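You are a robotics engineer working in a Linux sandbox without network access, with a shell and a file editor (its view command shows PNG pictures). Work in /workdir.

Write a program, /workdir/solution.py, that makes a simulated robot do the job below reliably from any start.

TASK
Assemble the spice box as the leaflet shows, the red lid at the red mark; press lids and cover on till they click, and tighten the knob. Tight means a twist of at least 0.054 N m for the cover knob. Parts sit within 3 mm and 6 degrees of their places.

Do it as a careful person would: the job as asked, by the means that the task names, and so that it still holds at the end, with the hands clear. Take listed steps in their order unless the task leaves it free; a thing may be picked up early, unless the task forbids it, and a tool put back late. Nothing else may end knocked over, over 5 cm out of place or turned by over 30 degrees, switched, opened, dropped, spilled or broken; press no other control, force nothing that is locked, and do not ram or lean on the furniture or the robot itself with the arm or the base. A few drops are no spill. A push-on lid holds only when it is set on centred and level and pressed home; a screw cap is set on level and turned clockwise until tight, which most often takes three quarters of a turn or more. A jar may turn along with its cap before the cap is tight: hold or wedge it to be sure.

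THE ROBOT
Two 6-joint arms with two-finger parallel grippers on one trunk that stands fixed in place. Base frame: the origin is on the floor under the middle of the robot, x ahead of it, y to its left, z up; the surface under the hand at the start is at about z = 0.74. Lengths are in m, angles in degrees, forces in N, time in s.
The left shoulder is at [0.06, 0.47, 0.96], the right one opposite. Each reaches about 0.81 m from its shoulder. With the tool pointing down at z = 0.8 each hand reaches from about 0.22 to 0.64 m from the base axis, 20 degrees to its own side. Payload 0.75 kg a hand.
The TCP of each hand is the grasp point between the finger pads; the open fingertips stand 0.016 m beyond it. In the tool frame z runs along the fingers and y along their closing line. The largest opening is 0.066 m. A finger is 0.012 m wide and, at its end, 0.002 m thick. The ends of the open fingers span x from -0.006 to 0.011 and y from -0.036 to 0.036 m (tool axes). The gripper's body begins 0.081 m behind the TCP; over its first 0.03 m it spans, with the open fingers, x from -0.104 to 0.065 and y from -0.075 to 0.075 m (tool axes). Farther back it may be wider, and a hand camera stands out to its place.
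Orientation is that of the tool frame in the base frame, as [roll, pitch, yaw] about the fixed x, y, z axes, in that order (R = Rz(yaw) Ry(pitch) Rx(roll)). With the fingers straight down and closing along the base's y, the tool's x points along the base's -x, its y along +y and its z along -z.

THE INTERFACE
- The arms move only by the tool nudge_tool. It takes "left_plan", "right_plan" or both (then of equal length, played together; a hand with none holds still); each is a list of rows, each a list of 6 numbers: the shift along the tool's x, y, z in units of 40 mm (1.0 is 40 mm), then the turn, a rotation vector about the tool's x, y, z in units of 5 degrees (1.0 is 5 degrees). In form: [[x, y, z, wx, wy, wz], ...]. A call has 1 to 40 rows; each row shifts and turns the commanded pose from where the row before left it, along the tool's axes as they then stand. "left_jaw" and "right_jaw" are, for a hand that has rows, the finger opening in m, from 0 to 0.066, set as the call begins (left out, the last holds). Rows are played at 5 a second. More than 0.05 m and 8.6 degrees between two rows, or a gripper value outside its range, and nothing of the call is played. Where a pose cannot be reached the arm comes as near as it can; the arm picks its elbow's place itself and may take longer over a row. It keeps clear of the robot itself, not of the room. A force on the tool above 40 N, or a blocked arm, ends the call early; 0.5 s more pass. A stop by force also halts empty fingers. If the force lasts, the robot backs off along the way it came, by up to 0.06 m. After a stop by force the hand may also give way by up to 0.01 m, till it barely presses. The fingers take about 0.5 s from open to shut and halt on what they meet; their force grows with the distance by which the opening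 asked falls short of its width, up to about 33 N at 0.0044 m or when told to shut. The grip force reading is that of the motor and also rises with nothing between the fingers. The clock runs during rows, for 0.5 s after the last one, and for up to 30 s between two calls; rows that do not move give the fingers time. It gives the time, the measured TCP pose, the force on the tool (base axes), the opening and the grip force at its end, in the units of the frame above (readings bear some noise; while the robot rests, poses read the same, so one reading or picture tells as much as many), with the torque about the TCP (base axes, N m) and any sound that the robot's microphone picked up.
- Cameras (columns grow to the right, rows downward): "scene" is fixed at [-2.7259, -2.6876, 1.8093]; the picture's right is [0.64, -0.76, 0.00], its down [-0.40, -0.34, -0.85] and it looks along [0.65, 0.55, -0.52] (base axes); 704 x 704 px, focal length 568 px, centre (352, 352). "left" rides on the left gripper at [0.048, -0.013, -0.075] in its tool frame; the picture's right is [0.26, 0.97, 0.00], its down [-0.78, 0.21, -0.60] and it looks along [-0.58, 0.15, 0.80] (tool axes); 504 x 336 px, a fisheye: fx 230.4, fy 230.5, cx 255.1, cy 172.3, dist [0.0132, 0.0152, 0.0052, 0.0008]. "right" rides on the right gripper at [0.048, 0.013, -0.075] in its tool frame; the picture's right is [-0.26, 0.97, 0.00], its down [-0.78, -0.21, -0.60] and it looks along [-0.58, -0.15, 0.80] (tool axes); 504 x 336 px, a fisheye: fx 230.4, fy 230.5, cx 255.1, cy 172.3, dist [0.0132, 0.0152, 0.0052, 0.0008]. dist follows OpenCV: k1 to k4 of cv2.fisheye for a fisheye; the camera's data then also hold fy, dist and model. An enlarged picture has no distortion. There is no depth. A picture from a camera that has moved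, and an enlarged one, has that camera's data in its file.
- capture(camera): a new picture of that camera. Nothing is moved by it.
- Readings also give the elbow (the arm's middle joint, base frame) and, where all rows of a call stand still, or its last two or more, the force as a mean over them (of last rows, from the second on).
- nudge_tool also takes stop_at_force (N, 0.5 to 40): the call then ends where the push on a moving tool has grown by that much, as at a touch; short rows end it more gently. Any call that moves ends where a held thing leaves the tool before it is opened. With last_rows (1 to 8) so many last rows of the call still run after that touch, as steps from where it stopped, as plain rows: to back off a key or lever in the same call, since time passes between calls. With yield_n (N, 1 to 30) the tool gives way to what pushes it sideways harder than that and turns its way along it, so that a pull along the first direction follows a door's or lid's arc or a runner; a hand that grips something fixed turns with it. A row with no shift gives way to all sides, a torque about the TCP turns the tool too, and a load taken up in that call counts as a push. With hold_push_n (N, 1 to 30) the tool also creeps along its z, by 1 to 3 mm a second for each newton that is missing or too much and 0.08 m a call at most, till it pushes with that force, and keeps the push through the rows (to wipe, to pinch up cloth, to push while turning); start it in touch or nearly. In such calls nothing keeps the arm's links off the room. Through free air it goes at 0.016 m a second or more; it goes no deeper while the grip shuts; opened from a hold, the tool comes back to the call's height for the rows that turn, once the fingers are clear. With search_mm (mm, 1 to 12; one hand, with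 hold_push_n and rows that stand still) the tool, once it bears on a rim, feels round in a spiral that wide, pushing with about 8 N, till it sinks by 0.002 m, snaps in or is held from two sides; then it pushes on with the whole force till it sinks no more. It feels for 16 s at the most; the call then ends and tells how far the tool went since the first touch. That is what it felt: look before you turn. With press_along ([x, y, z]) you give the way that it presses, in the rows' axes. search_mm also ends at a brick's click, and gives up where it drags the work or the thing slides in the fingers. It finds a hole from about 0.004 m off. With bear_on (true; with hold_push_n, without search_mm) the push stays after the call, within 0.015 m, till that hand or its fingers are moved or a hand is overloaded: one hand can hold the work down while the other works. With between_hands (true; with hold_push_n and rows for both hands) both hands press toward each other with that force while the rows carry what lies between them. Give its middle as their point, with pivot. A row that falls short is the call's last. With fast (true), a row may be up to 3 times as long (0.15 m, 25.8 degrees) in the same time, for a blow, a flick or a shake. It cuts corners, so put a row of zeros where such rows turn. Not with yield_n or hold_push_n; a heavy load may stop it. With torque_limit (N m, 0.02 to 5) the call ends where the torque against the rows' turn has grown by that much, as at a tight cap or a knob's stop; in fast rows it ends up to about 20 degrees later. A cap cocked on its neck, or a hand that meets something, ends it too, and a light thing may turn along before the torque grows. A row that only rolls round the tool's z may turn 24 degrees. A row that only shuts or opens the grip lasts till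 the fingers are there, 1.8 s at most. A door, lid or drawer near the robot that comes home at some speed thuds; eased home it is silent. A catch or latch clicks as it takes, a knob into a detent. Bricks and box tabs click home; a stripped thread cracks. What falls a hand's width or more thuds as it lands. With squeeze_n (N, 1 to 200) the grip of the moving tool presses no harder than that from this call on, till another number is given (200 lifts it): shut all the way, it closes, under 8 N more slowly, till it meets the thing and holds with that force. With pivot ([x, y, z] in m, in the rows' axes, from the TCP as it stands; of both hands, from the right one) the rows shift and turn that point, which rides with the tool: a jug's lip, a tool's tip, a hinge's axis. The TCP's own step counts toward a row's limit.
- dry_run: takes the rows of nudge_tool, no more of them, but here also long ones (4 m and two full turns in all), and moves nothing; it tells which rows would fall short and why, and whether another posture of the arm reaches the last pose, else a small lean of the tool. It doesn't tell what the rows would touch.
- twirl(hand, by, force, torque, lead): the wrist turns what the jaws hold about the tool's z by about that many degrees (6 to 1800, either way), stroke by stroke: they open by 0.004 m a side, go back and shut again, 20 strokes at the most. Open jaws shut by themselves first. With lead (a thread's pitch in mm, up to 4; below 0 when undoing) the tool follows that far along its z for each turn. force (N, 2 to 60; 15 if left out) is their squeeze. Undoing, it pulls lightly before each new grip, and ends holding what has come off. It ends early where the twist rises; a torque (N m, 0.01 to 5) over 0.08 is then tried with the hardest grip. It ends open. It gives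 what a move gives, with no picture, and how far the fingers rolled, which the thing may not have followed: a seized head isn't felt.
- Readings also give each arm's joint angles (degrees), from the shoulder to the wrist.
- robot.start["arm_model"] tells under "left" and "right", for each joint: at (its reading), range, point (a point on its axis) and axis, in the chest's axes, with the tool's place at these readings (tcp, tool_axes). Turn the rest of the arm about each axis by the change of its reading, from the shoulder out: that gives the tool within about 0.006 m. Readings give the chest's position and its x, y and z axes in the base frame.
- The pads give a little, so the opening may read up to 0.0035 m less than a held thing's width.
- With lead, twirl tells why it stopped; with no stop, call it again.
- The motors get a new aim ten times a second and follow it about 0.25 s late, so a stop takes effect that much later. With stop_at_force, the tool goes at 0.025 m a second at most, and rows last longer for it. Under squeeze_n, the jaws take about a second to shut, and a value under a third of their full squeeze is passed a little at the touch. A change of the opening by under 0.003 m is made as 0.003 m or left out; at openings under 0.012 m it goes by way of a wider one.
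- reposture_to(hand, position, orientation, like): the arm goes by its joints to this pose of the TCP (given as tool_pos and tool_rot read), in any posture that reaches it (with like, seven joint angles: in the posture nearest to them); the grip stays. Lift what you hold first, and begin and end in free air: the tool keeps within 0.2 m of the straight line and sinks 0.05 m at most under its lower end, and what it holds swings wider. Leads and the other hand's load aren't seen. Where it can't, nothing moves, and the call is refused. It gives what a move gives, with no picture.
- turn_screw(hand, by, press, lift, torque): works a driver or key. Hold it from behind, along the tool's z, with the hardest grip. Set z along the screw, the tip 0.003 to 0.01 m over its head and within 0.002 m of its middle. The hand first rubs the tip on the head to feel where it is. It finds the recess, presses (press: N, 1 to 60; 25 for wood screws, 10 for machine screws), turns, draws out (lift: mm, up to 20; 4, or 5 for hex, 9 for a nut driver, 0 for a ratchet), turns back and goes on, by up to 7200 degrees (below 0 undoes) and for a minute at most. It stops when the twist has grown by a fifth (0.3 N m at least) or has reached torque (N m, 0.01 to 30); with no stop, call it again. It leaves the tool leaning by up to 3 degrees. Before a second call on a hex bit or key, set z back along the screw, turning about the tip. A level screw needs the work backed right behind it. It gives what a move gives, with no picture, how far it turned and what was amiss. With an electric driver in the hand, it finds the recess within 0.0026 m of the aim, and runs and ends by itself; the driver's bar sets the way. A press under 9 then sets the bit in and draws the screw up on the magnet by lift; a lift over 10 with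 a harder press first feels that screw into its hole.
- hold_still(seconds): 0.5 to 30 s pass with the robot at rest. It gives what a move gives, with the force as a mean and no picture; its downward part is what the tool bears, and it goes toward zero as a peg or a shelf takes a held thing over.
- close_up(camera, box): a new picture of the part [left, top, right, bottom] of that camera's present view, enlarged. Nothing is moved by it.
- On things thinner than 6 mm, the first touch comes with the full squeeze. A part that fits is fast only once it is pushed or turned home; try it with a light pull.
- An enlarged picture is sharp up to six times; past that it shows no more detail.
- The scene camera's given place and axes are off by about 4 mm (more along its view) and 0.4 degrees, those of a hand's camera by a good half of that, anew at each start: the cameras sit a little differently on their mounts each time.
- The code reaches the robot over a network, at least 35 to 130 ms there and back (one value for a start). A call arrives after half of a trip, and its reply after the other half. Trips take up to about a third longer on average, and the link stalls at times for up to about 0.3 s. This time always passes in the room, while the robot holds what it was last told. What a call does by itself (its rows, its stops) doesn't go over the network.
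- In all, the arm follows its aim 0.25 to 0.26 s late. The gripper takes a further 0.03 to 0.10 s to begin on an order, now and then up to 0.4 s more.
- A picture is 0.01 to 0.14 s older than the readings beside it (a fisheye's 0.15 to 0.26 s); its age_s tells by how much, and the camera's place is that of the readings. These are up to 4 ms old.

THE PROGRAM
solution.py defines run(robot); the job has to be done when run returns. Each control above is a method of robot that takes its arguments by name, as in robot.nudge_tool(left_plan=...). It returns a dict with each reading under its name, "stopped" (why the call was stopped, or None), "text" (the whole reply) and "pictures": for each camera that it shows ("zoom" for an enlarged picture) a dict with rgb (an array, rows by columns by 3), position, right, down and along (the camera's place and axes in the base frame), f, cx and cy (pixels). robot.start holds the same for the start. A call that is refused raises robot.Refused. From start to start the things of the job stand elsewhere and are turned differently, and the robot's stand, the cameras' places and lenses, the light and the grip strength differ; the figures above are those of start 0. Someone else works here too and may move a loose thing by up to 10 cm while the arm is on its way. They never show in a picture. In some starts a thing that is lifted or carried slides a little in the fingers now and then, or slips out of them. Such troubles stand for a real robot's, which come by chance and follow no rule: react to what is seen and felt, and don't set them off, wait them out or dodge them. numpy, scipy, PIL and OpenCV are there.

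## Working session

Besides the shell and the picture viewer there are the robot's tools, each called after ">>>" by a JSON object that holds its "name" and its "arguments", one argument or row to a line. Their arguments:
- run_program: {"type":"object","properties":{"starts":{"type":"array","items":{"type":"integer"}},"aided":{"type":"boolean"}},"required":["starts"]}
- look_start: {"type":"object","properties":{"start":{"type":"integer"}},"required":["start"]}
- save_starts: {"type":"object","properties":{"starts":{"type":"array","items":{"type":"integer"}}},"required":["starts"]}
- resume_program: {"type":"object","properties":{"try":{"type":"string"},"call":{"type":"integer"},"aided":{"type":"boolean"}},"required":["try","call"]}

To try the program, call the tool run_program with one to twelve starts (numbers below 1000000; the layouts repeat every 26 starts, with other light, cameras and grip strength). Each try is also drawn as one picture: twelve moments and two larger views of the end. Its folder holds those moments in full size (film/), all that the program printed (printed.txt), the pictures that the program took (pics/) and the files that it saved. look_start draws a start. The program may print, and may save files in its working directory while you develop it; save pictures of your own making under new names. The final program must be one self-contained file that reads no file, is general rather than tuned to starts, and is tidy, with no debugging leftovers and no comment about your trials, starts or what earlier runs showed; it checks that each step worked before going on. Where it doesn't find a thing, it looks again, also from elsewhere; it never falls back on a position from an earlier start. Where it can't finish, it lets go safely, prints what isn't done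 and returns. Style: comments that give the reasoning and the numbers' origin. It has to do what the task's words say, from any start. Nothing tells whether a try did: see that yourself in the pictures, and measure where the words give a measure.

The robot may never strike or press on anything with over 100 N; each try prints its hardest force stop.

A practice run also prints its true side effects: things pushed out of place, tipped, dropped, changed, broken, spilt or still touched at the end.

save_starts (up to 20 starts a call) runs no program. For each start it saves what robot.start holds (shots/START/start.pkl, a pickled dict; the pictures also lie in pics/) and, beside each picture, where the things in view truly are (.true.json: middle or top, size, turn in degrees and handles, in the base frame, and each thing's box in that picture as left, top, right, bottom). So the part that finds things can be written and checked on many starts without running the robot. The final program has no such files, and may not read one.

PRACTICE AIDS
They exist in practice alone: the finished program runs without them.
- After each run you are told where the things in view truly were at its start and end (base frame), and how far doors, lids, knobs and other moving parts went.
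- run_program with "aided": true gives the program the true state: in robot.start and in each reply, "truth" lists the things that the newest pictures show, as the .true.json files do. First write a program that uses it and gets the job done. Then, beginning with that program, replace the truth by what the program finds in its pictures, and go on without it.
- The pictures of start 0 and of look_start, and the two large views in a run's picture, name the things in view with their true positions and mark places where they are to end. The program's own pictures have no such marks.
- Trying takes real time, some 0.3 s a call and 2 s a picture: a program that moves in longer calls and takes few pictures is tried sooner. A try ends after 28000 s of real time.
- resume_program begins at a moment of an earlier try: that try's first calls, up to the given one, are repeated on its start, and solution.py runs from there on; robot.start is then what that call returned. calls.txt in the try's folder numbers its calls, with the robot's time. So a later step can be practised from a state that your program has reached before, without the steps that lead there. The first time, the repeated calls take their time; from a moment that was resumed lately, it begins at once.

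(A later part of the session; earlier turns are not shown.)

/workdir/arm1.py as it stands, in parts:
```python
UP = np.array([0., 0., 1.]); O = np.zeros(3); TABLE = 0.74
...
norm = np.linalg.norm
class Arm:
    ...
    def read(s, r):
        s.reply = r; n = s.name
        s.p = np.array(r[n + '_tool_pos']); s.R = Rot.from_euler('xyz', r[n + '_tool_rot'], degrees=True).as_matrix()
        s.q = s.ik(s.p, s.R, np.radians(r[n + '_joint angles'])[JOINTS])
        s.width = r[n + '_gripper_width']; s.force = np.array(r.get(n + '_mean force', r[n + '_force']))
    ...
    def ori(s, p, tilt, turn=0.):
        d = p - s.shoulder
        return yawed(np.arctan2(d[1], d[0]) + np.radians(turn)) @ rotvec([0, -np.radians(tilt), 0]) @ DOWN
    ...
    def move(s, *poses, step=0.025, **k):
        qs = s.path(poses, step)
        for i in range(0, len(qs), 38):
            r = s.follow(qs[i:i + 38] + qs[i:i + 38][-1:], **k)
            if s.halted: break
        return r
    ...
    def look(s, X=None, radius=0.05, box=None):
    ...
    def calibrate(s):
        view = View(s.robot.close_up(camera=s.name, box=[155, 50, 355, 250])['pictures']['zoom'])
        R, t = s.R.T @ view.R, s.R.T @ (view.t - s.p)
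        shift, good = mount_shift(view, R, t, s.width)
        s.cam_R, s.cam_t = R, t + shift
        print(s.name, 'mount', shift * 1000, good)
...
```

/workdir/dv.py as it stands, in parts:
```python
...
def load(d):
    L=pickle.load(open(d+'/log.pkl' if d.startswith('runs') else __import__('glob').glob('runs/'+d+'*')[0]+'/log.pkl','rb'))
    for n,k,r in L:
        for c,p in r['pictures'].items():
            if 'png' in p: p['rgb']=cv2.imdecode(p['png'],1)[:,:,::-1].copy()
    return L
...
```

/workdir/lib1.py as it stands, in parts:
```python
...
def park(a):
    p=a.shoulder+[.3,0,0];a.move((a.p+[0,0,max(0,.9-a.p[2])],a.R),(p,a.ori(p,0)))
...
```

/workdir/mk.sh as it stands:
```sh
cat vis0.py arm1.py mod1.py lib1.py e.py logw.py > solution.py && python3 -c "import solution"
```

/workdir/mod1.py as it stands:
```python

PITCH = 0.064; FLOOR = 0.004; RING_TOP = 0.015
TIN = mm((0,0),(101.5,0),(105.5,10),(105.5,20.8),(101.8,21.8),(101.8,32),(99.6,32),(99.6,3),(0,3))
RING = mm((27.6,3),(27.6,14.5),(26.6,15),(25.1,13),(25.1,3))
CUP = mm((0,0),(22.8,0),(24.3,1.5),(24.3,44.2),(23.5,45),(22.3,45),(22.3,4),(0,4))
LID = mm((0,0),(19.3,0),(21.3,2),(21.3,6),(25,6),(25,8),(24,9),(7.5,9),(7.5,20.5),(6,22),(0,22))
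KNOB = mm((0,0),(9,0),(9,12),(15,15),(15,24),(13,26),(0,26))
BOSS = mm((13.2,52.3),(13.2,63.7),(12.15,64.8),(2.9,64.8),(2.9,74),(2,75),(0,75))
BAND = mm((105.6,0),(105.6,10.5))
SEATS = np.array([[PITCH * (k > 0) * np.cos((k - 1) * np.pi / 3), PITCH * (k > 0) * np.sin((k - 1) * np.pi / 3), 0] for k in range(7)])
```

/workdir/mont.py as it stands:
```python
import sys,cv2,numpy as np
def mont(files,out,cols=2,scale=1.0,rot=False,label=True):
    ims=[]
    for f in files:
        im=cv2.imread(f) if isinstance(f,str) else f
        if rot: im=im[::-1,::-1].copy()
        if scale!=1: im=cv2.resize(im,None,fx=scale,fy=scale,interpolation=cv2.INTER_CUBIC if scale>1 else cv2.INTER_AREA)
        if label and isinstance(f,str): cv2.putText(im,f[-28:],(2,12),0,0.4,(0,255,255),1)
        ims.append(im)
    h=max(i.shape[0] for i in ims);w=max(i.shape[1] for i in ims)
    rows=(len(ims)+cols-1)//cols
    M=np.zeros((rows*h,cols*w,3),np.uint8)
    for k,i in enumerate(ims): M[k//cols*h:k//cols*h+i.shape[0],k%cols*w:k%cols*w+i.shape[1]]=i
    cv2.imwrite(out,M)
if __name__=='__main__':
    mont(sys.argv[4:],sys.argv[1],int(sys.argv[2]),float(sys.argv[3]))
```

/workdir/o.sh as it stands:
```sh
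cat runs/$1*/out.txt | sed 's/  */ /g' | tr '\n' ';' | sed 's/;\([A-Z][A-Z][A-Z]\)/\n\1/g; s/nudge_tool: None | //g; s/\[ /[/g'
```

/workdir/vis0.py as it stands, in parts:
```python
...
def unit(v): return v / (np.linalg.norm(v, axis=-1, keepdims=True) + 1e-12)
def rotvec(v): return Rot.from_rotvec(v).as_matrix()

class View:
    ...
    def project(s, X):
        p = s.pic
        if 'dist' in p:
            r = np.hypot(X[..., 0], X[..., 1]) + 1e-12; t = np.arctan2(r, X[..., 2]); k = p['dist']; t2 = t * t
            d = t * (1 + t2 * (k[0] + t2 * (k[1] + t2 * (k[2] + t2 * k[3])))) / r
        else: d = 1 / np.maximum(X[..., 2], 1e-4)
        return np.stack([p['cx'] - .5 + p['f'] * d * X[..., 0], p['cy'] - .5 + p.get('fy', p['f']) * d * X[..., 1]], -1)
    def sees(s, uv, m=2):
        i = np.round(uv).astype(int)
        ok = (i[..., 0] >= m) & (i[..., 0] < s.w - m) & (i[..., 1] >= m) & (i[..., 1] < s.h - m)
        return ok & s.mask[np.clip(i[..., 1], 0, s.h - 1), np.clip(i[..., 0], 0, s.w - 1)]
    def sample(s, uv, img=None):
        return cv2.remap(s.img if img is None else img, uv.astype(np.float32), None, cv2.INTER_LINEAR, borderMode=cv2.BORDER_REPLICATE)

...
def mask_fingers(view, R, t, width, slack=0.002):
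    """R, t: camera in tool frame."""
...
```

```bash
cd /workdir && sh o.sh 021 | tail -n +3 | cut -c1-1500 | sed "s/'//g; s/e tin/tin/g"
```

```text
KNOB [0.61 -0.39 0.74]; pick err [-0.63 3.27 -0.76]; gripped 0.0281 33.0; inhand 0.38 [1.03 0.17 28.87]; knob in tool [1.03 0.17 28.87] [-0.06 -0.00 -57.30]; inhand 0.36 [0.94 0.10 29.03]; boss 0.64 [0.28 0.16 -1.16]; rel [-2.27 4.64 108.61] axis [-0.70 -0.58]; inhand 0.38 [0.89 0.21 29.03]; boss 0.72 [0.20 0.19 -1.03]; rel [3.80 -3.71 79.92] axis [-0.09 -0.16]; inhand 0.32 [0.78 0.06 29.31]; boss 0.73 [0.10 0.07 -0.47]; rel [-0.02 -0.93 75.65] axis [0.30 0.46]; inhand 0.36 [0.50 -0.41 29.92]; boss 0.69 [0.17 0.10 -0.75]; rel [0.52 -0.35 76.98] axis [0.07 0.20];push 0.07 0 err [0.06 -0.24 3.08] F [2.94 1.55 8.00]; inhand 0.39 [0.98 0.29 28.93]; boss 0.70 [0.16 0.08 -0.64]; rel [-0.64 -0.03 74.43] axis [0.03 0.11];push 0.07 5 err [-0.52 -0.08 1.83] F [3.09 2.11 11.71]; inhand 0.35 [0.88 0.03 29.35]; boss 0.68 [0.13 0.05 -0.54]; rel [-0.48 -0.21 71.43] axis [-0.16 -0.10]; T [([0.798], -72.0, 0)] p [441.00 -44.10 861.70] J6 -1.7 M -0.07 F [2.70 2.70 8.80]
MARK 56; T [([0.798], -72.0, 0)] p [441.10 -43.10 861.00] J6 -1.7 M -0.07 F [1.23 1.04 2.55]
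ROLL -148.01424142914055 None; T [([0.798], -72.0, 0), ([0.441, -0.042, 0.844], -175.0, 0)] p [439.30 -44.30 856.30] J6 -149.2 M -0.09 F [-5.80 -5.80 0.20]; T [([0.798], -72.0, 0), ([0.441, -0.042, 0.844], -174.0, 0)] p [439.50 -44.40 856.30] J6 -149.5 M -0.04 F [-4.21 -4.91 0.35]
ROLL 70 None; T [([0.798], -72.0, 0), ([0.441, -0.041, 0.844], 117.0, 0)] p [439.90 -43.70 856.30] J6 -80.4 M 0.06 F [-4.60 -4.70 -0.60]
ROLL 70 None; T [([0.798], -73.0, 0), ([0.441, -0.042, 0.844], 47.0, 0)] p [440.10 -44.00 856.10] J6 -10.5 M 0.09 F [4.10 2.70 1.80]
ROLL 70 None; T [([0.798], -73.0, 0), ([0.441, -0.042, 0.844], -24.0, 0)] p [440.40 -44.50 855.70] J6 59.8 M 0.02 F [-4.60 -4.80 0.30]
ROLL 70 None; T [([0.798], -72.0, 0), ([0.441, -0.041, 0.843], -93.0, 0)] p [440.50 -44.90 855.40] J6 129.4 M 0.04 F [0.00 -1.70 -0.60]
ROLL -280.0 None; T [([0.798], -72.0, 0), ([0.441, -0.041, 0.843], -93.0, 0)] p [440.30 -44.10 854.80] J6 -149.2 M -0.03 F [3.10 3.20 0.50]; T [([0.798], -72.0, 0), ([0.441, -0.041, 0.843], -93.0, 0)] p [440.50 -44.00 854.80] J6 -149.5 M -0.04 F [1.93 1.39 1.52]
ROLL 70 None; T [([0.798], -73.0, 0), ([0.441, -0.041, 0.843], -163.0, 0)] p [440.10 -44.30 854.50] J6 -79.9 M 0.01 F [2.00 1.40 0.70]
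ROLL 70 None; T [([0.798], -73.0, 0), ([0.441, -0.041, 0.843], 127.0, 0)] p [440.00 -44.60 854.40] J6 -10.2 M 0.09 F [-0.70 -2.50 0.50]
ROLL 70 None; T [([0.798], -72.0, 0), ([0.441, -0.041, 0.843], 57.0, 0)] p [440.20 -44.20 854.30] J6 59.5 M 0.03 F [-4.60 -5.30 -0.20]
ROLL 70 None; T [([0.798], -73.0, 0), ([0.441, -0.042, 0.843], -13.0, 0)] p [439.70 -44.30 854.10] J6 129.8 M 0.05 F [-2.20 -2.40 0.80]
ROLL -280.0 None; T [([0.798], -73.0, 0), ([0.441, -0.042, 0.843], -13.0, 0)] p [439.00 -44.80 853.10] J6 -149.2 M -0.04 F [-3.70 -4.00 -0.50]; T [([0.798], -73.0, 0), ([0.441, -0.041, 0.843], -13.0, 0)] p [439.30 -44.40 854.70] J6 -149.6 M -0.09 F [-2.95 -3.22 0.88]
ROLL 70 None; T [([0.798], -73.0, 0), ([0.44, -0.041, 0.842], -82.0, 0)] p [439.10 -43.50 854.60] J6 -80.3 M 0.05 F [0.00 -2.20 1.50]
ROLL 70 None; T [([0.798], -73.0, 0), ([0.44, -0.041, 0.842], -152.0, 0)] p [439.40 -43.30 854.40] J6 -10.3 M 0.06 F [2.10 1.30 1.60]
ROLL 70 None; T [([0.798], -73.0, 0), ([0.44, -0.04, 0.842], 138.0, 0)] p [439.60 -43.20 854.30] J6 59.9 M 0.06 F [1.70 0.20 0.00]
ROLL 70 None; T [([0.798], -73.0, 0), ([0.44, -0.04, 0.842], 68.0, 0)] p [439.10 -43.40 854.10] J6 129.6 M 0.03 F [-0.80 -0.10 -0.10]
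ROLL -280.0 None; T [([0.798], -73.0, 0), ([0.44, -0.04, 0.842], 68.0, 0)] p [439.10 -43.90 855.20] J6 -149.0 M -0.06 F [-1.60 -0.80 0.40]; T [([0.798], -73.0, 0), ([0.44, -0.041, 0.842], 68.0, 0)] p [438.90 -43.80 855.10] J6 -149.3 M -0.07 F [-2.32 -2.61 0.20]
ROLL 70 None; T [([0.798], -73.0, 0), ([0.44, -0.041, 0.842], -1.0, 0)] p [439.10 -43.40 855.00] J6 -80.1 M 0.01 F [-6.10 -7.20 0.40]
ROLL 70 None; T [([0.798], -73.0, 0), ([0.44, -0.041, 0.841], -71.0, 0)] p [438.80 -43.70 854.80] J6 -10.1 M 0.02 F [3.10 2.40 0.80]
ROLL 70 None; T [([0.798], -73.0, 0), ([0.44, -0.04, 0.841], -141.0, 0)] p [439.20 -43.10 854.70] J6 59.8 M 0.02 F [3.80 1.90 3.90]
ROLL 70 None; T [([0.798], -73.0, 0), ([0.44, -0.041, 0.841], 149.0, 0)] p [438.90 -43.50 854.50] J6 130.0 M 0.08 F [-2.30 -1.60 0.00]
ROLL 20 None; T [([0.798], -73.0, 0), ([0.44, -0.041, 0.841], 149.0, 0)] p [438.90 -44.40 853.20] J6 149.8 M 0.04 F [-1.00 -2.50 -0.60]
ROLL 20 None; T [([0.798], -73.0, 0)] p [438.60 -44.30 853.30] J6 170.1 M 0.06 F [-2.20 -3.80 -0.70]; #115 right hand out of reach, approached as far as the arm can: row 2 (row 2: joint 6 at its end (1 is at the shoulder); short by 0.001 m and 3.0 degrees)
ROLL 20 None; T [([0.798], -73.0, 0), ([0.44, -0.041, 0.841], 149.0, 0)] p [438.40 -44.40 853.50] J6 175.1 M 0.06 F [-3.50 -3.60 -0.80]; T [([0.798], -73.0, 0)] p [436.50 -45.30 907.40] J6 175.2 M -0.01 F [-4.80 -5.10 -1.80];
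```

```bash
cd /workdir && tail -18 runs/021*/calls.txt | cut -c1-150; cat > solution.py <<'E'
import numpy as np
def run(robot):
    def tr(r):
        T={o['name']:o for o in robot.capture(camera='right')['truth']}
        print([(T[n]['centre'][k:],T[n]['yaw']) for n,k in (('spice tin',0),('clear cover',2),('cover knob',2)) if n in T],r['right_tool_pos'],r['right_joint angles'][6],r['right_wrist_torque'][2],r['stopped'] and r['stopped'][:150],[l for l in r['text'].split('\n') if 'heard' in l])
    def roll(d,step,**k):
        n=int(np.ceil(abs(d)/step));return robot.nudge_tool(right_plan=[[0,0,0,0,0,d/n/5]]*n,**k)
    def jaw(w): return robot.nudge_tool(right_plan=[[0]*6]*4,right_jaw=w)
    r=jaw(.045)
    for k in range(6):
        r=roll(-150-r['right_joint angles'][6],20);jaw(0.)
        r=roll(290,10,torque_limit=.1);tr(r)
        if r['stopped']: break
        r=jaw(.045)
    r=jaw(.045);r=roll(-100-r['right_joint angles'][6],20);jaw(0.)
    for lim in (.06,.08,.1,.15,.25):
        r=roll(30,2,torque_limit=lim);print(lim);tr(r)
    r=jaw(.045);tr(r)
E
```

```text
106 133.9 s nudge_tool
107 134.0 s capture
108 135.8 s nudge_tool
109 135.8 s capture
110 137.2 s nudge_tool
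111 138.8 s nudge_tool
112 138.8 s capture
113 140.4 s nudge_tool
114 140.5 s capture
115 141.5 s nudge_tool
116 141.5 s capture
117 143.1 s nudge_tool
118 145.3 s nudge_tool
119 145.3 s capture
120 151.6 s nudge_tool
121 155.3 s nudge_tool
122 155.4 s capture
123 155.5 s close_up
```

>>> {"name": "resume_program", "arguments": {
  "try": "021_start10",
  "call": 110,
  "aided": true
}}

```text
start 10: the program ran to its end; ended at 215 s after 35 calls; force stops 0; side effects: none; picture: runs/022_start10/film.png
truly, at the start (base frame, m): spice tin middle [0.441, -0.042, 0.756], turned -90.0 degrees; spice cup middle [0.319, 0.109, 0.762], turned -89.0 degrees; spice cup middle [0.335, 0.196, 0.762], turned -72.0 degrees; spice cup middle [0.478, 0.222, 0.762], turned -116.0 degrees; spice cup middle [0.448, 0.138, 0.762], turned -73.0 degrees; spice cup middle [0.533, 0.121, 0.762], turned 10.0 degrees; spice cup middle [0.47, 0.323, 0.762], turned 123.0 degrees; spice cup middle [0.363, 0.295, 0.762], turned 10.0 degrees; red cup lid middle [0.642, -0.139, 0.751], turned -79.0 degrees; green cup lid middle [0.729, -0.336, 0.751], turned 88.0 degrees; black cup lid middle [0.602, -0.033, 0.751], turned -80.0 degrees; white cup lid middle [0.615, 0.323, 0.751], turned -54.0 degrees; blue cup lid middle [0.617, 0.036, 0.751], turned -90.0 degrees; orange cup lid middle [0.639, -0.238, 0.751], turned 27.0 degrees; clear cover middle [0.435, -0.279, 0.777], turned -92.0 degrees; cover knob middle [0.606, -0.388, 0.753], turned 147.0 degrees
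truly, at the end (base frame, m): spice tin middle [0.437, -0.04, 0.756], turned -104.0 degrees; spice cup middle [0.319, 0.109, 0.762], turned -89.0 degrees; spice cup middle [0.335, 0.196, 0.762], turned -72.0 degrees; spice cup middle [0.478, 0.222, 0.762], turned -116.0 degrees; spice cup middle [0.448, 0.138, 0.762], turned -73.0 degrees; spice cup middle [0.533, 0.121, 0.762], turned 10.0 degrees; spice cup middle [0.47, 0.323, 0.762], turned 123.0 degrees; spice cup middle [0.363, 0.295, 0.762], turned 10.0 degrees; red cup lid middle [0.642, -0.139, 0.751], turned -79.0 degrees; yellow cup lid middle [0.643, 0.123, 0.751], turned -103.0 degrees; black cup lid middle [0.602, -0.033, 0.751], turned -80.0 degrees; white cup lid middle [0.615, 0.323, 0.751], turned -54.0 degrees; blue cup lid middle [0.617, 0.036, 0.751], turned -90.0 degrees; orange cup lid middle [0.639, -0.238, 0.751], turned 27.0 degrees; clear cover middle [0.437, -0.04, 0.798], turned -86.0 degrees; cover knob middle [0.437, -0.04, 0.838], turned 172.0 degrees
[([0.44, -0.041, 0.756], -90.0), ([0.798], -72.0), ([0.84], -141.0)] [0.4394, -0.0425, 0.8554] 140.0 0.04 None []
[([0.44, -0.041, 0.756], -90.0), ([0.798], -72.0), ([0.839], -70.0)] [0.4395, -0.0448, 0.8537] 139.6 0.01 None []
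[([0.439, -0.041, 0.756], -92.0), ([0.798], -74.0), ([0.839], 1.0)] [0.4381, -0.0446, 0.8521] 139.9 0.06 None []
[([0.437, -0.039, 0.756], -94.0), ([0.798], -76.0), ([0.838], -178.0)] [0.4352, -0.0417, 0.8529] 29.2 -0.15 stopped in row 19 (right hand): the torque grew by the amount asked; the commanded pose is now the measured one []
0.06
[([0.437, -0.04, 0.756], -96.0), ([0.798], -78.0), ([0.838], -179.0)] [0.4353, -0.042, 0.8525] -98.8 -0.17 stopped in row 3 (right hand): the torque grew by the amount asked; the commanded pose is now the measured one []
0.08
[([0.437, -0.04, 0.756], -97.0), ([0.798], -79.0), ([0.838], 179.0)] [0.4356, -0.042, 0.8525] -96.8 -0.2 stopped in row 3 (right hand): the torque grew by the amount asked; the commanded pose is now the measured one []
0.1
[([0.437, -0.039, 0.756], -99.0), ([0.798], -81.0), ([0.838], 178.0)] [0.4355, -0.0419, 0.8525] -95.5 -0.15 stopped in row 3 (right hand): the torque grew by the amount asked; the commanded pose is now the measured one []
0.15
[([0.437, -0.039, 0.756], -100.0), ([0.798], -83.0), ([0.838], 176.0)] [0.4358, -0.0419, 0.8525] -93.5 -0.18 stopped in row 3 (right hand): the torque grew by the amount asked; the commanded pose is now the measured one []
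0.25
[([0.437, -0.04, 0.756], -104.0), ([0.798], -86.0), ([0.838], 172.0)] [0.4363, -0.0425, 0.8525] -89.7 -0.1 stopped in row 4 (right hand): the torque grew by the amount asked; the commanded pose is now the measured one []
[([0.437, -0.04, 0.756], -104.0), ([0.798], -86.0), ([0.838], 172.0)] [0.4359, -0.043, 0.8525] -89.9 -0.08 None []
```

>>> {"name": "save_starts", "arguments": {
  "starts": [26,28,29,30,31,32,33,34,35,36,37,38,53,54,55,56,57,58,59,60]
}}

```text
shots/26: start.pkl, pics/000_scene.true.json, pics/000_right.true.json, pics/000_left.true.json
shots/28: start.pkl, pics/000_scene.true.json, pics/000_right.true.json, pics/000_left.true.json
shots/29: start.pkl, pics/000_scene.true.json, pics/000_right.true.json, pics/000_left.true.json
shots/30: start.pkl, pics/000_scene.true.json, pics/000_right.true.json, pics/000_left.true.json
shots/31: start.pkl, pics/000_scene.true.json, pics/000_right.true.json, pics/000_left.true.json
shots/32: start.pkl, pics/000_scene.true.json, pics/000_right.true.json, pics/000_left.true.json
shots/33: start.pkl, pics/000_scene.true.json, pics/000_right.true.json, pics/000_left.true.json
shots/34: start.pkl, pics/000_scene.true.json, pics/000_right.true.json, pics/000_left.true.json
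shots/35: start.pkl, pics/000_scene.true.json, pics/000_right.true.json, pics/000_left.true.json
shots/36: start.pkl, pics/000_scene.true.json, pics/000_right.true.json, pics/000_left.true.json
shots/37: start.pkl, pics/000_scene.true.json, pics/000_right.true.json, pics/000_left.true.json
shots/38: start.pkl, pics/000_scene.true.json, pics/000_right.true.json, pics/000_left.true.json
shots/53: start.pkl, pics/000_scene.true.json, pics/000_right.true.json, pics/000_left.true.json
shots/54: start.pkl, pics/000_scene.true.json, pics/000_right.true.json, pics/000_left.true.json
shots/55: start.pkl, pics/000_scene.true.json, pics/000_right.true.json, pics/000_left.true.json
shots/56: start.pkl, pics/000_scene.true.json, pics/000_right.true.json, pics/000_left.true.json
shots/57: start.pkl, pics/000_scene.true.json, pics/000_right.true.json, pics/000_left.true.json
shots/58: start.pkl, pics/000_scene.true.json, pics/000_right.true.json, pics/000_left.true.json
shots/59: start.pkl, pics/000_scene.true.json, pics/000_right.true.json, pics/000_left.true.json
shots/60: start.pkl, pics/000_scene.true.json, pics/000_right.true.json, pics/000_left.true.json
```

```bash
cd /workdir && python3 - <<'E'
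import pickle,cv2,glob
from mont import mont
ims=[]
for s in [0,1,2,3,4,5,6,7,8,9,10,11,12,26,28,29,30,31,32,33,34,35,36,37,38,53,54,55,56,57]:
    st=pickle.load(open('shots/%d/start.pkl'%s,'rb'));im=st['pictures']['right' if s%2 else 'left']['rgb'][::-1,::-1,::-1][70:].copy()
    cv2.putText(im,str(s),(4,30),0,1,(0,255,255),2);ims.append(im)
mont(ims,'v/a.jpg',5,.75)
E
```

```text
(no output)
```

View /workdir/v/a.jpg

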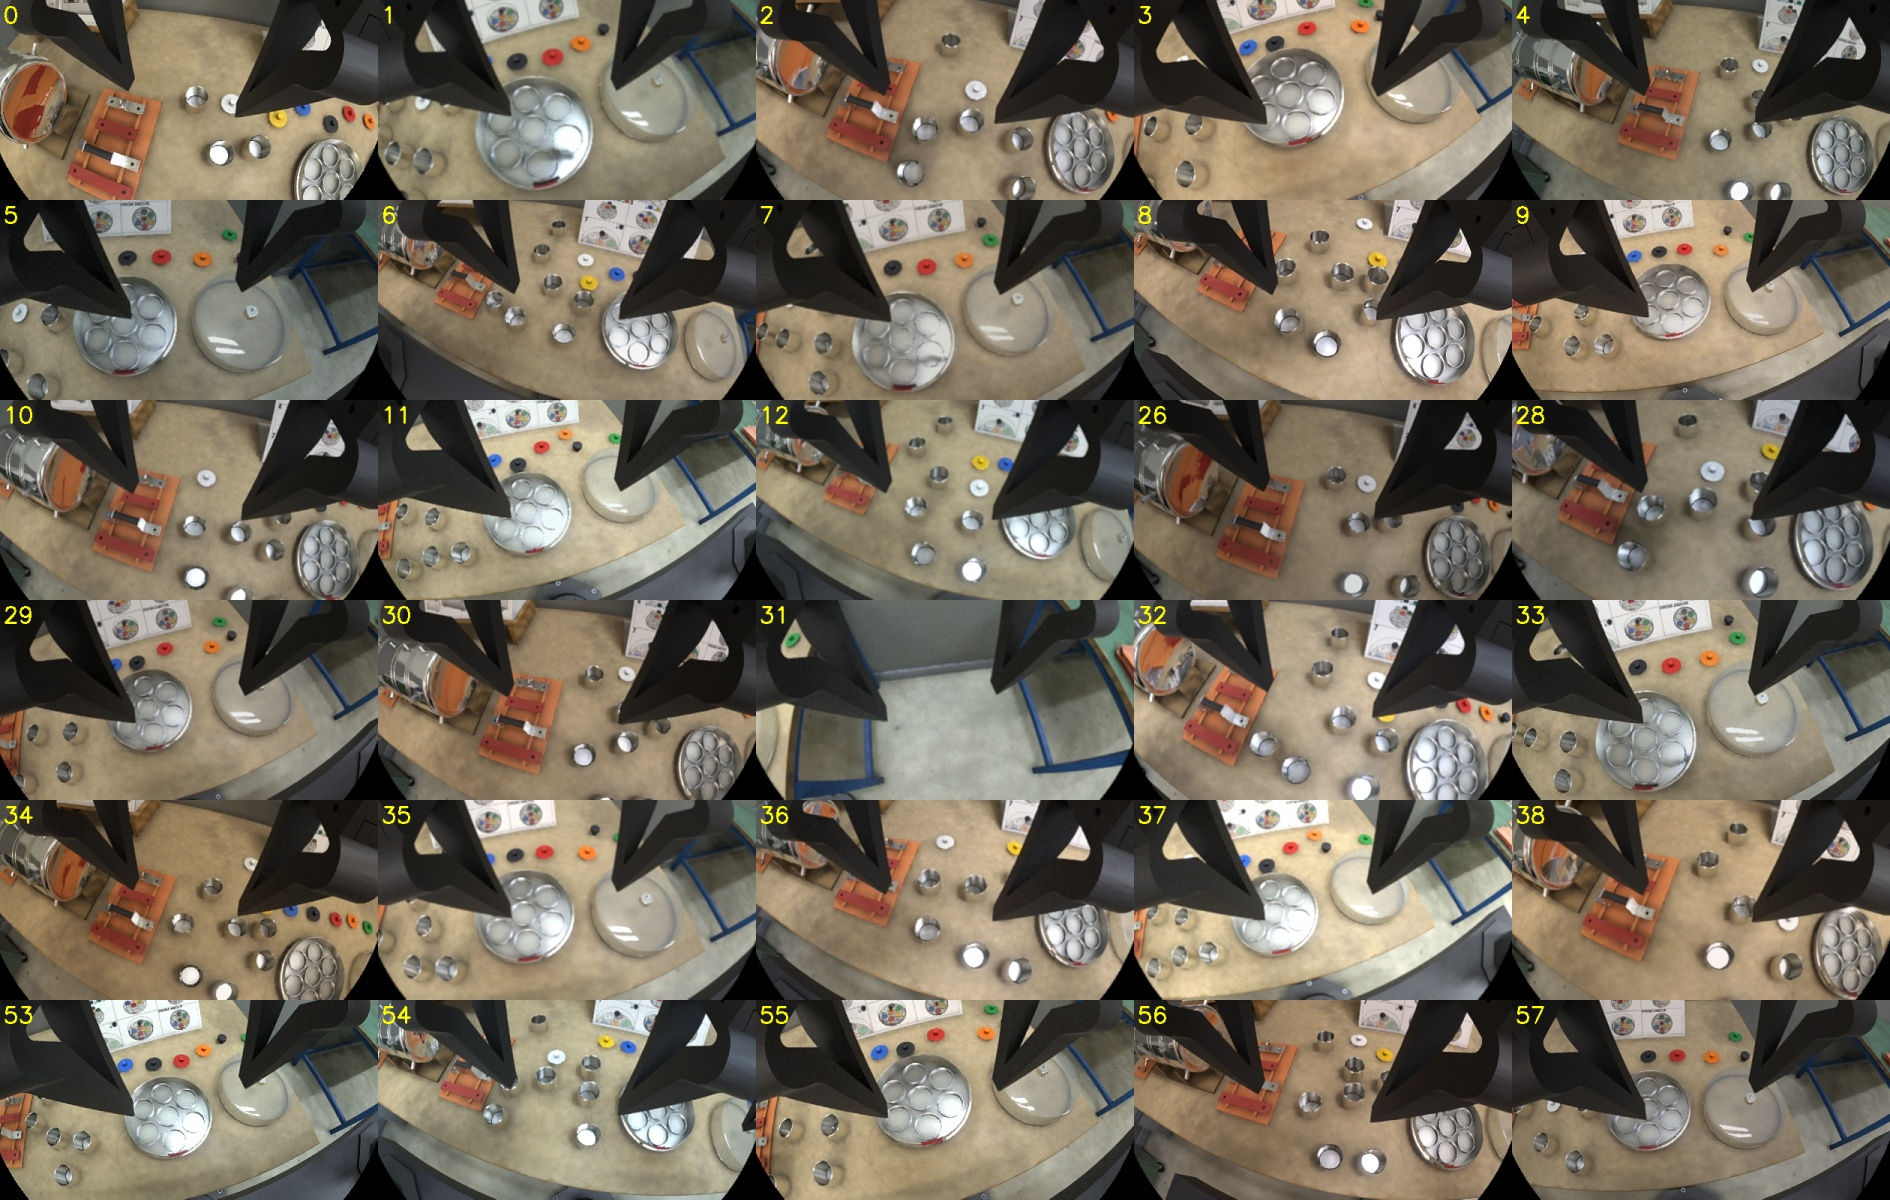

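```bash
cd /workdir && cat > det0.py <<'E'
from vis0 import *
exec(open('arm1.py').read().split('class Arm')[0]);exec(open('mod1.py').read())
from scipy.ndimage import maximum_filter
class Plan:
    def __init__(s, view, Rc, tc, e0=4.):
        s.c = tc[:2]; s.h = tc[2] - TABLE; s.cell = s.h / 220; n = 360
        s.n = n; a = np.arange(-n, n + 1) * s.cell
        G = np.stack([*np.meshgrid(a, a, indexing='ij'), np.full((2 * n + 1,) * 2, -s.h)], -1)
        X = G @ Rc; uv = view.project(X)
        s.valid = (view.sees(uv) & (np.hypot(G[..., 0], G[..., 1]) < n * s.cell)).astype(np.float32)
        def tensor(img):
            g = cv2.Sobel(img, -1, 0, 1) / 8 + 1j * cv2.Sobel(img, -1, 1, 0) / 8
            return (g * g).mean(-1)
        power = abs(tensor(view.img)).astype(np.float32)
        weight = view.sample(uv, power / (power + e0 ** 2))
        T = tensor(cv2.GaussianBlur(view.sample(uv), (0, 0), .7)); T = T / (abs(T) + 1e-6) * weight * s.valid
        s.T = np.float32(T.real), np.float32(T.imag); s.rgb = view.sample(uv, view.rgb)
    def ring(s, r, z):
        k = s.h / (s.h - z); rr = r * k / s.cell; m = int(rr + 4); a = np.arange(-m, m + 1)
        d = a[:, None] + 1j * a[None]; w = np.exp(-(abs(d) - rr) ** 2 / 2 / .9 ** 2); w /= w.sum(); K = w * (d / (abs(d) + 1e-9)) ** 2
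        f = lambda img, ker: cv2.filter2D(img, -1, np.float32(ker), borderType=cv2.BORDER_CONSTANT)
        both = np.dstack([f(s.T[0], K.real) + f(s.T[1], K.imag), f(s.valid, w)])
        M = np.array([[k, 0, s.n * (1 - k)], [0, k, s.n * (1 - k)]])
        return cv2.warpAffine(both, M, both.shape[:2], flags=cv2.INTER_LINEAR | cv2.WARP_INVERSE_MAP)
    def peaks(s, rings, least, apart=.02):
        both = sum(w * s.ring(r / 1000, z / 1000) for r, z, w in rings) / sum(w for r, z, w in rings)
        score = both[..., 0] / np.maximum(both[..., 1], .75)
        i, j = np.nonzero((score == maximum_filter(score, int(2 * apart / s.cell))) & (score > least))
        return sorted([(score[a, b], np.r_[s.c + (np.array([a, b]) - s.n) * s.cell, TABLE], both[a, b, 1]) for a, b in zip(i, j)], key=lambda c: -c[0])
RINGS = dict(cup=[(23.3, 45, 1)], lid=[(24.5, 6, 1)], knob=[(15, 20, 1)], tin=[(100.7, 32, 1), (26.5, 15, 1)], cover=[(13, 64, 1), (105.6, 2, 1), (105.6, 10, .5)])
E
cat > t16.py <<'E'
from det0 import *
import pickle,json,glob,sys,time
KIND={'spice cup':'cup','spice tin':'tin','clear cover':'cover','cover knob':'knob'}
res={k:([],[]) for k in RINGS}
for d in sorted(glob.glob('shots/*')):
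    st=pickle.load(open(d+'/start.pkl','rb'));T={}
    for f in glob.glob(d+'/pics/*.true.json'):
        for o in json.load(open(f))['things']: T[(o['name'],tuple(o['centre']))]=o
    parts=[(KIND.get(n,'lid' if 'lid' in n else None),np.array(c),n) for n,c in T]
    for h in ('left','right'):
        v=View(st['pictures'][h]);p=np.array(st[h+'_tool_pos']);R=Rot.from_euler('xyz',st[h+'_tool_rot'],degrees=True).as_matrix()
        mask_fingers(v,R.T@v.R,R.T@(v.t-p),.066,.004)
        t0=time.time();P=Plan(v,v.R,v.t)
        for k in RINGS:
            pk=[c for c in P.peaks(RINGS[k],.1) if .17<c[1][0]<.8 and abs(c[1][1])<.52]
            for kk,X,n in parts:
                if kk!=k: continue
                r,z,_=RINGS[k][0];a=np.linspace(0,6.28,20);ring=np.c_[X[0]+r/1000*np.cos(a),X[1]+r/1000*np.sin(a),0*a+TABLE+z/1000]
                vis=v.sees(v.project((ring-v.t)@v.R)).mean();ob=norm(X[:2]-v.t[:2])/P.h
                if vis>.8 and ob<1.3:
                    m=[c for c in pk if norm(c[1][:2]-X[:2])<.022];res[k][0].append((m[0][0] if m else 0,d[6:]+h[0],n,round(ob,2),norm(m[0][1][:2]-X[:2]) if m else 0))
            for sc,Y,vis in pk:
                near=min(parts,key=lambda q:norm(q[1][:2]-Y[:2])-(.09 if q[0]=='tin' else 0))
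                if not any(kk==k and norm(Y[:2]-X[:2])<.022 for kk,X,n in parts):
                    res[k][1].append((sc,d[6:]+h[0],Y[:2].round(2),near[2] if norm(near[1][:2]-Y[:2])<(.11 if near[0]=='tin' else .05) else '-'))
print(time.time()-t0)
for k,(tp,fp) in res.items():
    s=np.array([t[0] for t in tp]);print(k,len(tp),'true pct',np.percentile(s,[0,5,25,50,90]).round(2),'err',np.percentile([t[4] for t in tp],[50,95]).round(3),[(round(float(t[0]),2),)+t[1:3] for t in sorted(tp,key=lambda t:t[0])[:3]])
    for lab in ('-','other'):
        f=sorted([x for x in fp if (x[3]=='-')==(lab=='-') and x[3]!='spice tin'],key=lambda t:-t[0]);print('   false',lab,[sum(x[0]>t for x in f) for t in (.2,.3,.4,.5)],[(round(float(x[0]),2),x[1],x[2].tolist(),x[3]) for x in f[:3]])
E
python3 t16.py
```

```text
0.6372470855712891
cup 196 true pct [0.   0.   0.4  0.5  0.66] err [0.011 0.02 ] [(0.0, '11l', 'spice cup'), (0.0, '12r', 'spice cup'), (0.0, '12r', 'spice cup')]
   false - [np.int64(1195), np.int64(450), np.int64(194), np.int64(76)] [(0.9, '9r', [0.56, -0.04], '-'), (0.9, '2r', [0.61, -0.0], '-'), (0.89, '6r', [0.52, -0.09], '-')]
   false other [np.int64(445), np.int64(275), np.int64(213), np.int64(170)] [(0.93, '56r', [0.59, 0.06], 'black cup lid'), (0.93, '2r', [0.61, -0.08], 'black cup lid'), (0.93, '53r', [0.55, 0.09], 'blue cup lid')]
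lid 153 true pct [0.   0.   0.   0.81 0.89] err [0.012 0.022] [(0.0, '0l', 'red cup lid'), (0.0, '0r', 'green cup lid'), (0.0, '0r', 'blue cup lid')]
   false - [np.int64(1068), np.int64(365), np.int64(119), np.int64(33)] [(0.9, '12r', [0.57, -0.03], '-'), (0.85, '57l', [0.57, 0.0], '-'), (0.83, '36r', [0.66, -0.32], '-')]
   false other [np.int64(621), np.int64(411), np.int64(311), np.int64(205)] [(0.94, '2r', [0.65, -0.08], 'black cup lid'), (0.93, '28r', [0.64, -0.08], 'black cup lid'), (0.92, '54r', [0.64, -0.07], 'black cup lid')]
knob 4 true pct [0.   0.02 0.09 0.14 0.53] err [0.01  0.017] [(0.0, '33r', 'cover knob'), (0.12, '37r', 'cover knob'), (0.15, '54r', 'cover knob')]
   false - [np.int64(1643), np.int64(734), np.int64(369), np.int64(108)] [(0.74, '53r', [0.62, -0.23], '-'), (0.73, '30r', [0.72, -0.17], '-'), (0.7, '11r', [0.59, -0.14], '-')]
   false other [np.int64(846), np.int64(574), np.int64(392), np.int64(198)] [(0.73, '54r', [0.63, -0.28], 'cover knob'), (0.72, '33r', [0.71, -0.3], 'cover knob'), (0.72, '34l', [0.59, -0.08], 'orange cup lid')]
tin 11 true pct [0.   0.19 0.39 0.42 0.46] err [0.008 0.021] [(0.0, '2r', 'spice tin'), (0.39, '7r', 'spice tin'), (0.39, '35r', 'spice tin')]
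   false - [np.int64(330), np.int64(60), np.int64(10), np.int64(4)] [(0.54, '57l', [0.56, 0.01], '-'), (0.52, '32l', [0.52, -0.21], '-'), (0.5, '28l', [0.71, 0.36], '-')]
   false other [np.int64(470), np.int64(262), np.int64(116), np.int64(38)] [(0.61, '5r', [0.5, 0.37], 'white cup lid'), (0.59, '0r', [0.6, 0.07], 'blue cup lid'), (0.58, '34l', [0.58, -0.01], 'red cup lid')]
cover 14 true pct [0.   0.   0.   0.13 0.45] err [0.002 0.017] [(0.0, '2r', 'clear cover'), (0.0, '32r', 'clear cover'), (0.0, '5r', 'clear cover')]
   false - [np.int64(307), np.int64(35), np.int64(0), np.int64(0)] [(0.38, '59l', [0.51, -0.1], '-'), (0.37, '28r', [0.59, 0.06], '-'), (0.37, '53r', [0.58, -0.21], '-')]
   false other [np.int64(247), np.int64(44), np.int64(3), np.int64(0)] [(0.43, '34l', [0.56, -0.03], 'red cup lid'), (0.42, '5r', [0.38, -0.17], 'clear cover'), (0.4, '6r', [0.34, -0.32], 'clear cover')]
```

```bash
cd /workdir && cat > t17.py <<'E'
from det0 import *
import pickle,json,glob,sys,time
from scipy.optimize import least_squares
np.set_printoptions(suppress=True,precision=1)
for d in sorted(glob.glob('shots/*'),key=lambda d:int(d[6:]))[:26]:
    st=pickle.load(open(d+'/start.pkl','rb'));T={}
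    for f in glob.glob(d+'/pics/*.true.json'):
        for o in json.load(open(f))['things']: T[(o['name'],tuple(o['centre']))]=o
    out=[]
    for h in ('left','right'):
        v=View(st['pictures'][h]);p=np.array(st[h+'_tool_pos']);R=Rot.from_euler('xyz',st[h+'_tool_rot'],degrees=True).as_matrix()
        mask_fingers(v,R.T@v.R,R.T@(v.t-p),.066,.004);P=Plan(v,v.R,v.t);A=[];B=[]
        for k,nm,z in (('lid','lid',.006),('cup','spice cup',.045)):
            pk=P.peaks(RINGS[k],.4)
            for n,c in T:
                if n.endswith(nm):
                    m=[q for q in pk if norm(q[1][:2]-c[:2])<.045]
                    if m: A.append(unit(m[0][1]+z*UP-v.t));B.append(unit(np.r_[c[:2],TABLE+z]-v.t))
        if len(A)<3: out.append('-');continue
        A,B=np.array(A),np.array(B);r=least_squares(lambda x:(A@rotvec(x).T-B).ravel(),O,loss='cauchy',f_scale=.005)
        out.append('%s %s n%d res %.1f'%(h[0],np.degrees(R.T@r.x),len(A),np.degrees(np.median(norm(r.fun.reshape(-1,3),axis=1)))))
    print(d[6:],out)
E
python3 t17.py
```

```text
0 ['l [0.3 0.8 2.7] n8 res 0.2', 'r [-0.2  0.8 -2.7] n9 res 0.1']
1 ['l [ 2.   0.6 -2.9] n8 res 0.4', 'r [-0.6  1.   0.2] n5 res 0.1']
2 ['l [1.5 0.9 1.8] n8 res 0.3', 'r [-2.8  0.4 -2.2] n7 res 0.2']
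3 ['l [-0.8 -1.   2.9] n8 res 0.4', 'r [-4.4  1.   3.8] n7 res 0.1']
4 ['l [-2.6  0.2  2. ] n7 res 0.2', '-']
5 ['l [ 3.5  0.8 -2.7] n7 res 0.4', 'r [ 4.2 -0.4 -4. ] n4 res 0.1']
6 ['l [ 2.7 -1.5 -0.4] n9 res 0.3', 'r [ 3.1 -1.9 -5. ] n6 res 0.1']
7 ['l [ 0.1 -1.5 -1.1] n9 res 0.3', 'r [-1.   0.9 -0.9] n7 res 0.2']
8 ['l [ 0.7  1.4 -3.6] n9 res 0.3', 'r [ 1.9  0.3 -5.6] n4 res 0.1']
9 ['l [-0.9  1.2 -2.4] n10 res 0.1', 'r [ 0.6 -1.5 -1.2] n7 res 0.3']
10 ['l [0.2 1.6 0.2] n5 res 0.2', 'r [ 2.3 -3.1 -4.2] n3 res 0.1']
11 ['l [ 1.3 -1.5  0.8] n9 res 0.1', 'r [1.  0.8 3. ] n7 res 0.2']
12 ['l [ 0.2  0.4 -0.2] n10 res 0.2', 'r [ 1.5 -2.6  0.3] n7 res 0.1']
26 ['l [0.1 0.7 2.4] n5 res 0.2', 'r [-0.   0.7 -2.3] n6 res 0.2']
28 ['l [0.8 1.5 1.6] n8 res 0.2', 'r [-2.9  0.1 -1.8] n5 res 0.1']
29 ['l [-0.4 -0.6  3.2] n7 res 0.2', 'r [-4.6  1.   3. ] n5 res 0.1']
30 ['l [-2.2  0.2  2. ] n5 res 0.3', 'r [-1.   1.1 -0.3] n4 res 0.1']
31 ['l [ 3.6  1.5 -2.5] n9 res 0.2', '-']
32 ['l [ 1.7 -1.7 -0.1] n10 res 0.2', 'r [ 2.9 -1.6 -4.9] n6 res 0.2']
33 ['l [ 0.3 -1.6 -0.6] n8 res 0.3', 'r [-1.1  1.1 -0.4] n6 res 0.1']
34 ['l [ 2.   1.4 -2.9] n12 res 0.2', 'r [ 1.9  0.9 -5.6] n4 res 0.1']
35 ['l [-0.4  1.8 -2.6] n8 res 0.2', 'r [ 0.5 -1.3 -1.3] n6 res 0.2']
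36 ['l [-0.2  1.7  0.2] n7 res 0.2', 'r [ 1.6 -3.2 -2.9] n4 res 0.2']
37 ['l [ 0.9 -0.9  1.1] n8 res 0.2', 'r [1.6 0.8 3.1] n8 res 0.1']
38 ['l [ 0.4  0.6 -0.3] n5 res 0.1', 'r [ 1.5 -2.2 -0. ] n5 res 0.1']
53 ['l [ 2.4  0.9 -3. ] n9 res 0.2', 'r [-0.6  1.1 -0.1] n5 res 0.1']
```

```bash
cd /workdir && cat > e.py <<'E'
def run(robot):
    A={h:Arm(robot,h) for h in ('right','left')}
    for a in A.values(): park(a);a.calibrate()
    for h,a in A.items():
        s=1 if h=='left' else -1
        for x,y,z,tilt,turn in ((.30,.36,1.02,0,0),(.45,.33,1.02,10,0),(.50,.30,.9,0,0),(.55,.15,1.0,25,0),(.55,.10,.9,35,0),(.42,.15,1.02,0,0),(.42,.02,.9,10,0),(.42,.02,.9,10,40),(.42,.02,.9,10,-40),(.40,.06,.9,0,140),(.40,.06,.9,0,-140),(.40,.06,.9,0,0),(.42,-.05,.9,30,0),(.28,.12,1.02,0,0),(.26,.2,.88,0,0),(.36,.25,.88,30,0),(.36,.25,.88,-15,0)):
            p=np.array([x,s*y,z])
            if abs(turn)>100: a.move((p,a.ori(p,tilt,0)))
            a.move((p,a.ori(p,tilt,turn)));a.look()
        park(a)
E
sh mk.sh
```

```text
(no output)
```

>>> {"name": "run_program", "arguments": {
  "starts": [3,6],
  "aided": true
}}

```text
start 3: the program ran to its end; ended at 143 s after 78 calls; force stops 0; side effects: none; picture: runs/024_start3/film.png
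truly, at the start (base frame, m): spice tin middle [0.458, -0.044, 0.756], turned -92.0 degrees; spice cup middle [0.326, 0.338, 0.762], turned -81.0 degrees; spice cup middle [0.436, 0.154, 0.762], turned 53.0 degrees; spice cup middle [0.58, 0.285, 0.762], turned 97.0 degrees; spice cup middle [0.528, 0.128, 0.762], turned 53.0 degrees; spice cup middle [0.579, 0.215, 0.762], turned 93.0 degrees; spice cup middle [0.455, 0.288, 0.762], turned 125.0 degrees; spice cup middle [0.342, 0.178, 0.762], turned -41.0 degrees; red cup lid middle [0.631, -0.129, 0.751], turned -162.0 degrees; yellow cup lid middle [0.617, 0.112, 0.751], turned -84.0 degrees; green cup lid middle [0.689, -0.335, 0.751], turned -132.0 degrees; black cup lid middle [0.609, -0.039, 0.751], turned -99.0 degrees; white cup lid middle [0.655, 0.252, 0.751], turned -21.0 degrees; blue cup lid middle [0.623, 0.032, 0.751], turned -90.0 degrees; orange cup lid middle [0.591, -0.263, 0.751], turned -113.0 degrees; clear cover middle [0.409, -0.304, 0.777], turned -100.0 degrees
truly, at the end (base frame, m): spice tin middle [0.458, -0.044, 0.756], turned -92.0 degrees; spice cup middle [0.326, 0.338, 0.762], turned -81.0 degrees; spice cup middle [0.436, 0.154, 0.762], turned 53.0 degrees; spice cup middle [0.58, 0.285, 0.762], turned 97.0 degrees; spice cup middle [0.528, 0.128, 0.762], turned 53.0 degrees; spice cup middle [0.579, 0.215, 0.762], turned 93.0 degrees; spice cup middle [0.455, 0.288, 0.762], turned 125.0 degrees; spice cup middle [0.342, 0.178, 0.762], turned -41.0 degrees; red cup lid middle [0.631, -0.129, 0.751], turned -162.0 degrees; yellow cup lid middle [0.617, 0.112, 0.751], turned -84.0 degrees; green cup lid middle [0.689, -0.335, 0.751], turned -132.0 degrees; black cup lid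 middle [0.609, -0.039, 0.751], turned -99.0 degrees; white cup lid middle [0.655, 0.252, 0.751], turned -21.0 degrees; blue cup lid middle [0.623, 0.032, 0.751], turned -90.0 degrees; orange cup lid middle [0.591, -0.263, 0.751], turned -113.0 degrees; clear cover middle [0.409, -0.304, 0.777], turned -100.0 degrees
right mount [-2.62 -0.62  0.91] 1.0
left mount [-1.60 -0.48  1.52] 0.7976190476190477

start 6: the program ran to its end; ended at 143 s after 78 calls; force stops 0; side effects: none; picture: runs/024_start6/film.png
truly, at the start (base frame, m): spice tin middle [0.395, -0.09, 0.756], turned -90.0 degrees; spice cup middle [0.337, 0.215, 0.762], turned -89.0 degrees; spice cup middle [0.424, 0.071, 0.762], turned 9.0 degrees; spice cup middle [0.331, 0.096, 0.762], turned -59.0 degrees; spice cup middle [0.453, 0.159, 0.762], turned -28.0 degrees; spice cup middle [0.689, 0.211, 0.762], turned 42.0 degrees; spice cup middle [0.362, 0.285, 0.762], turned -98.0 degrees; spice cup middle [0.557, 0.226, 0.762], turned 79.0 degrees; red cup lid middle [0.562, -0.168, 0.751], turned 54.0 degrees; yellow cup lid middle [0.502, 0.069, 0.751], turned -21.0 degrees; green cup lid middle [0.643, -0.381, 0.751], turned 27.0 degrees; black cup lid middle [0.563, -0.085, 0.751], turned -110.0 degrees; white cup lid middle [0.583, 0.094, 0.751], turned -146.0 degrees; blue cup lid middle [0.555, -0.01, 0.751], turned -90.0 degrees; orange cup lid middle [0.548, -0.255, 0.751], turned 9.0 degrees; clear cover middle [0.38, -0.335, 0.777], turned -90.0 degrees
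truly, at the end (base frame, m): spice tin middle [0.395, -0.09, 0.756], turned -90.0 degrees; spice cup middle [0.337, 0.215, 0.762], turned -89.0 degrees; spice cup middle [0.424, 0.071, 0.762], turned 9.0 degrees; spice cup middle [0.331, 0.096, 0.762], turned -59.0 degrees; spice cup middle [0.453, 0.159, 0.762], turned -28.0 degrees; spice cup middle [0.689, 0.211, 0.762], turned 42.0 degrees; spice cup middle [0.362, 0.285, 0.762], turned -98.0 degrees; spice cup middle [0.557, 0.226, 0.762], turned 79.0 degrees; red cup lid middle [0.562, -0.168, 0.751], turned 54.0 degrees; yellow cup lid middle [0.502, 0.069, 0.751], turned -21.0 degrees; green cup lid middle [0.643, -0.381, 0.751], turned 27.0 degrees; black cup lid middle [0.563, -0.085, 0.751], turned -110.0 degrees; white cup lid middle [0.583, 0.094, 0.751], turned -146.0 degrees; blue cup lid middle [0.555, -0.01, 0.751], turned -90.0 degrees; orange cup lid middle [0.548, -0.255, 0.751], turned 9.0 degrees; clear cover middle [0.38, -0.335, 0.777], turned -90.0 degrees
right mount [-2.07 -0.73  0.16] 1.0
left mount [ 1.61  0.38 -2.28] 0.9880952380952381
```

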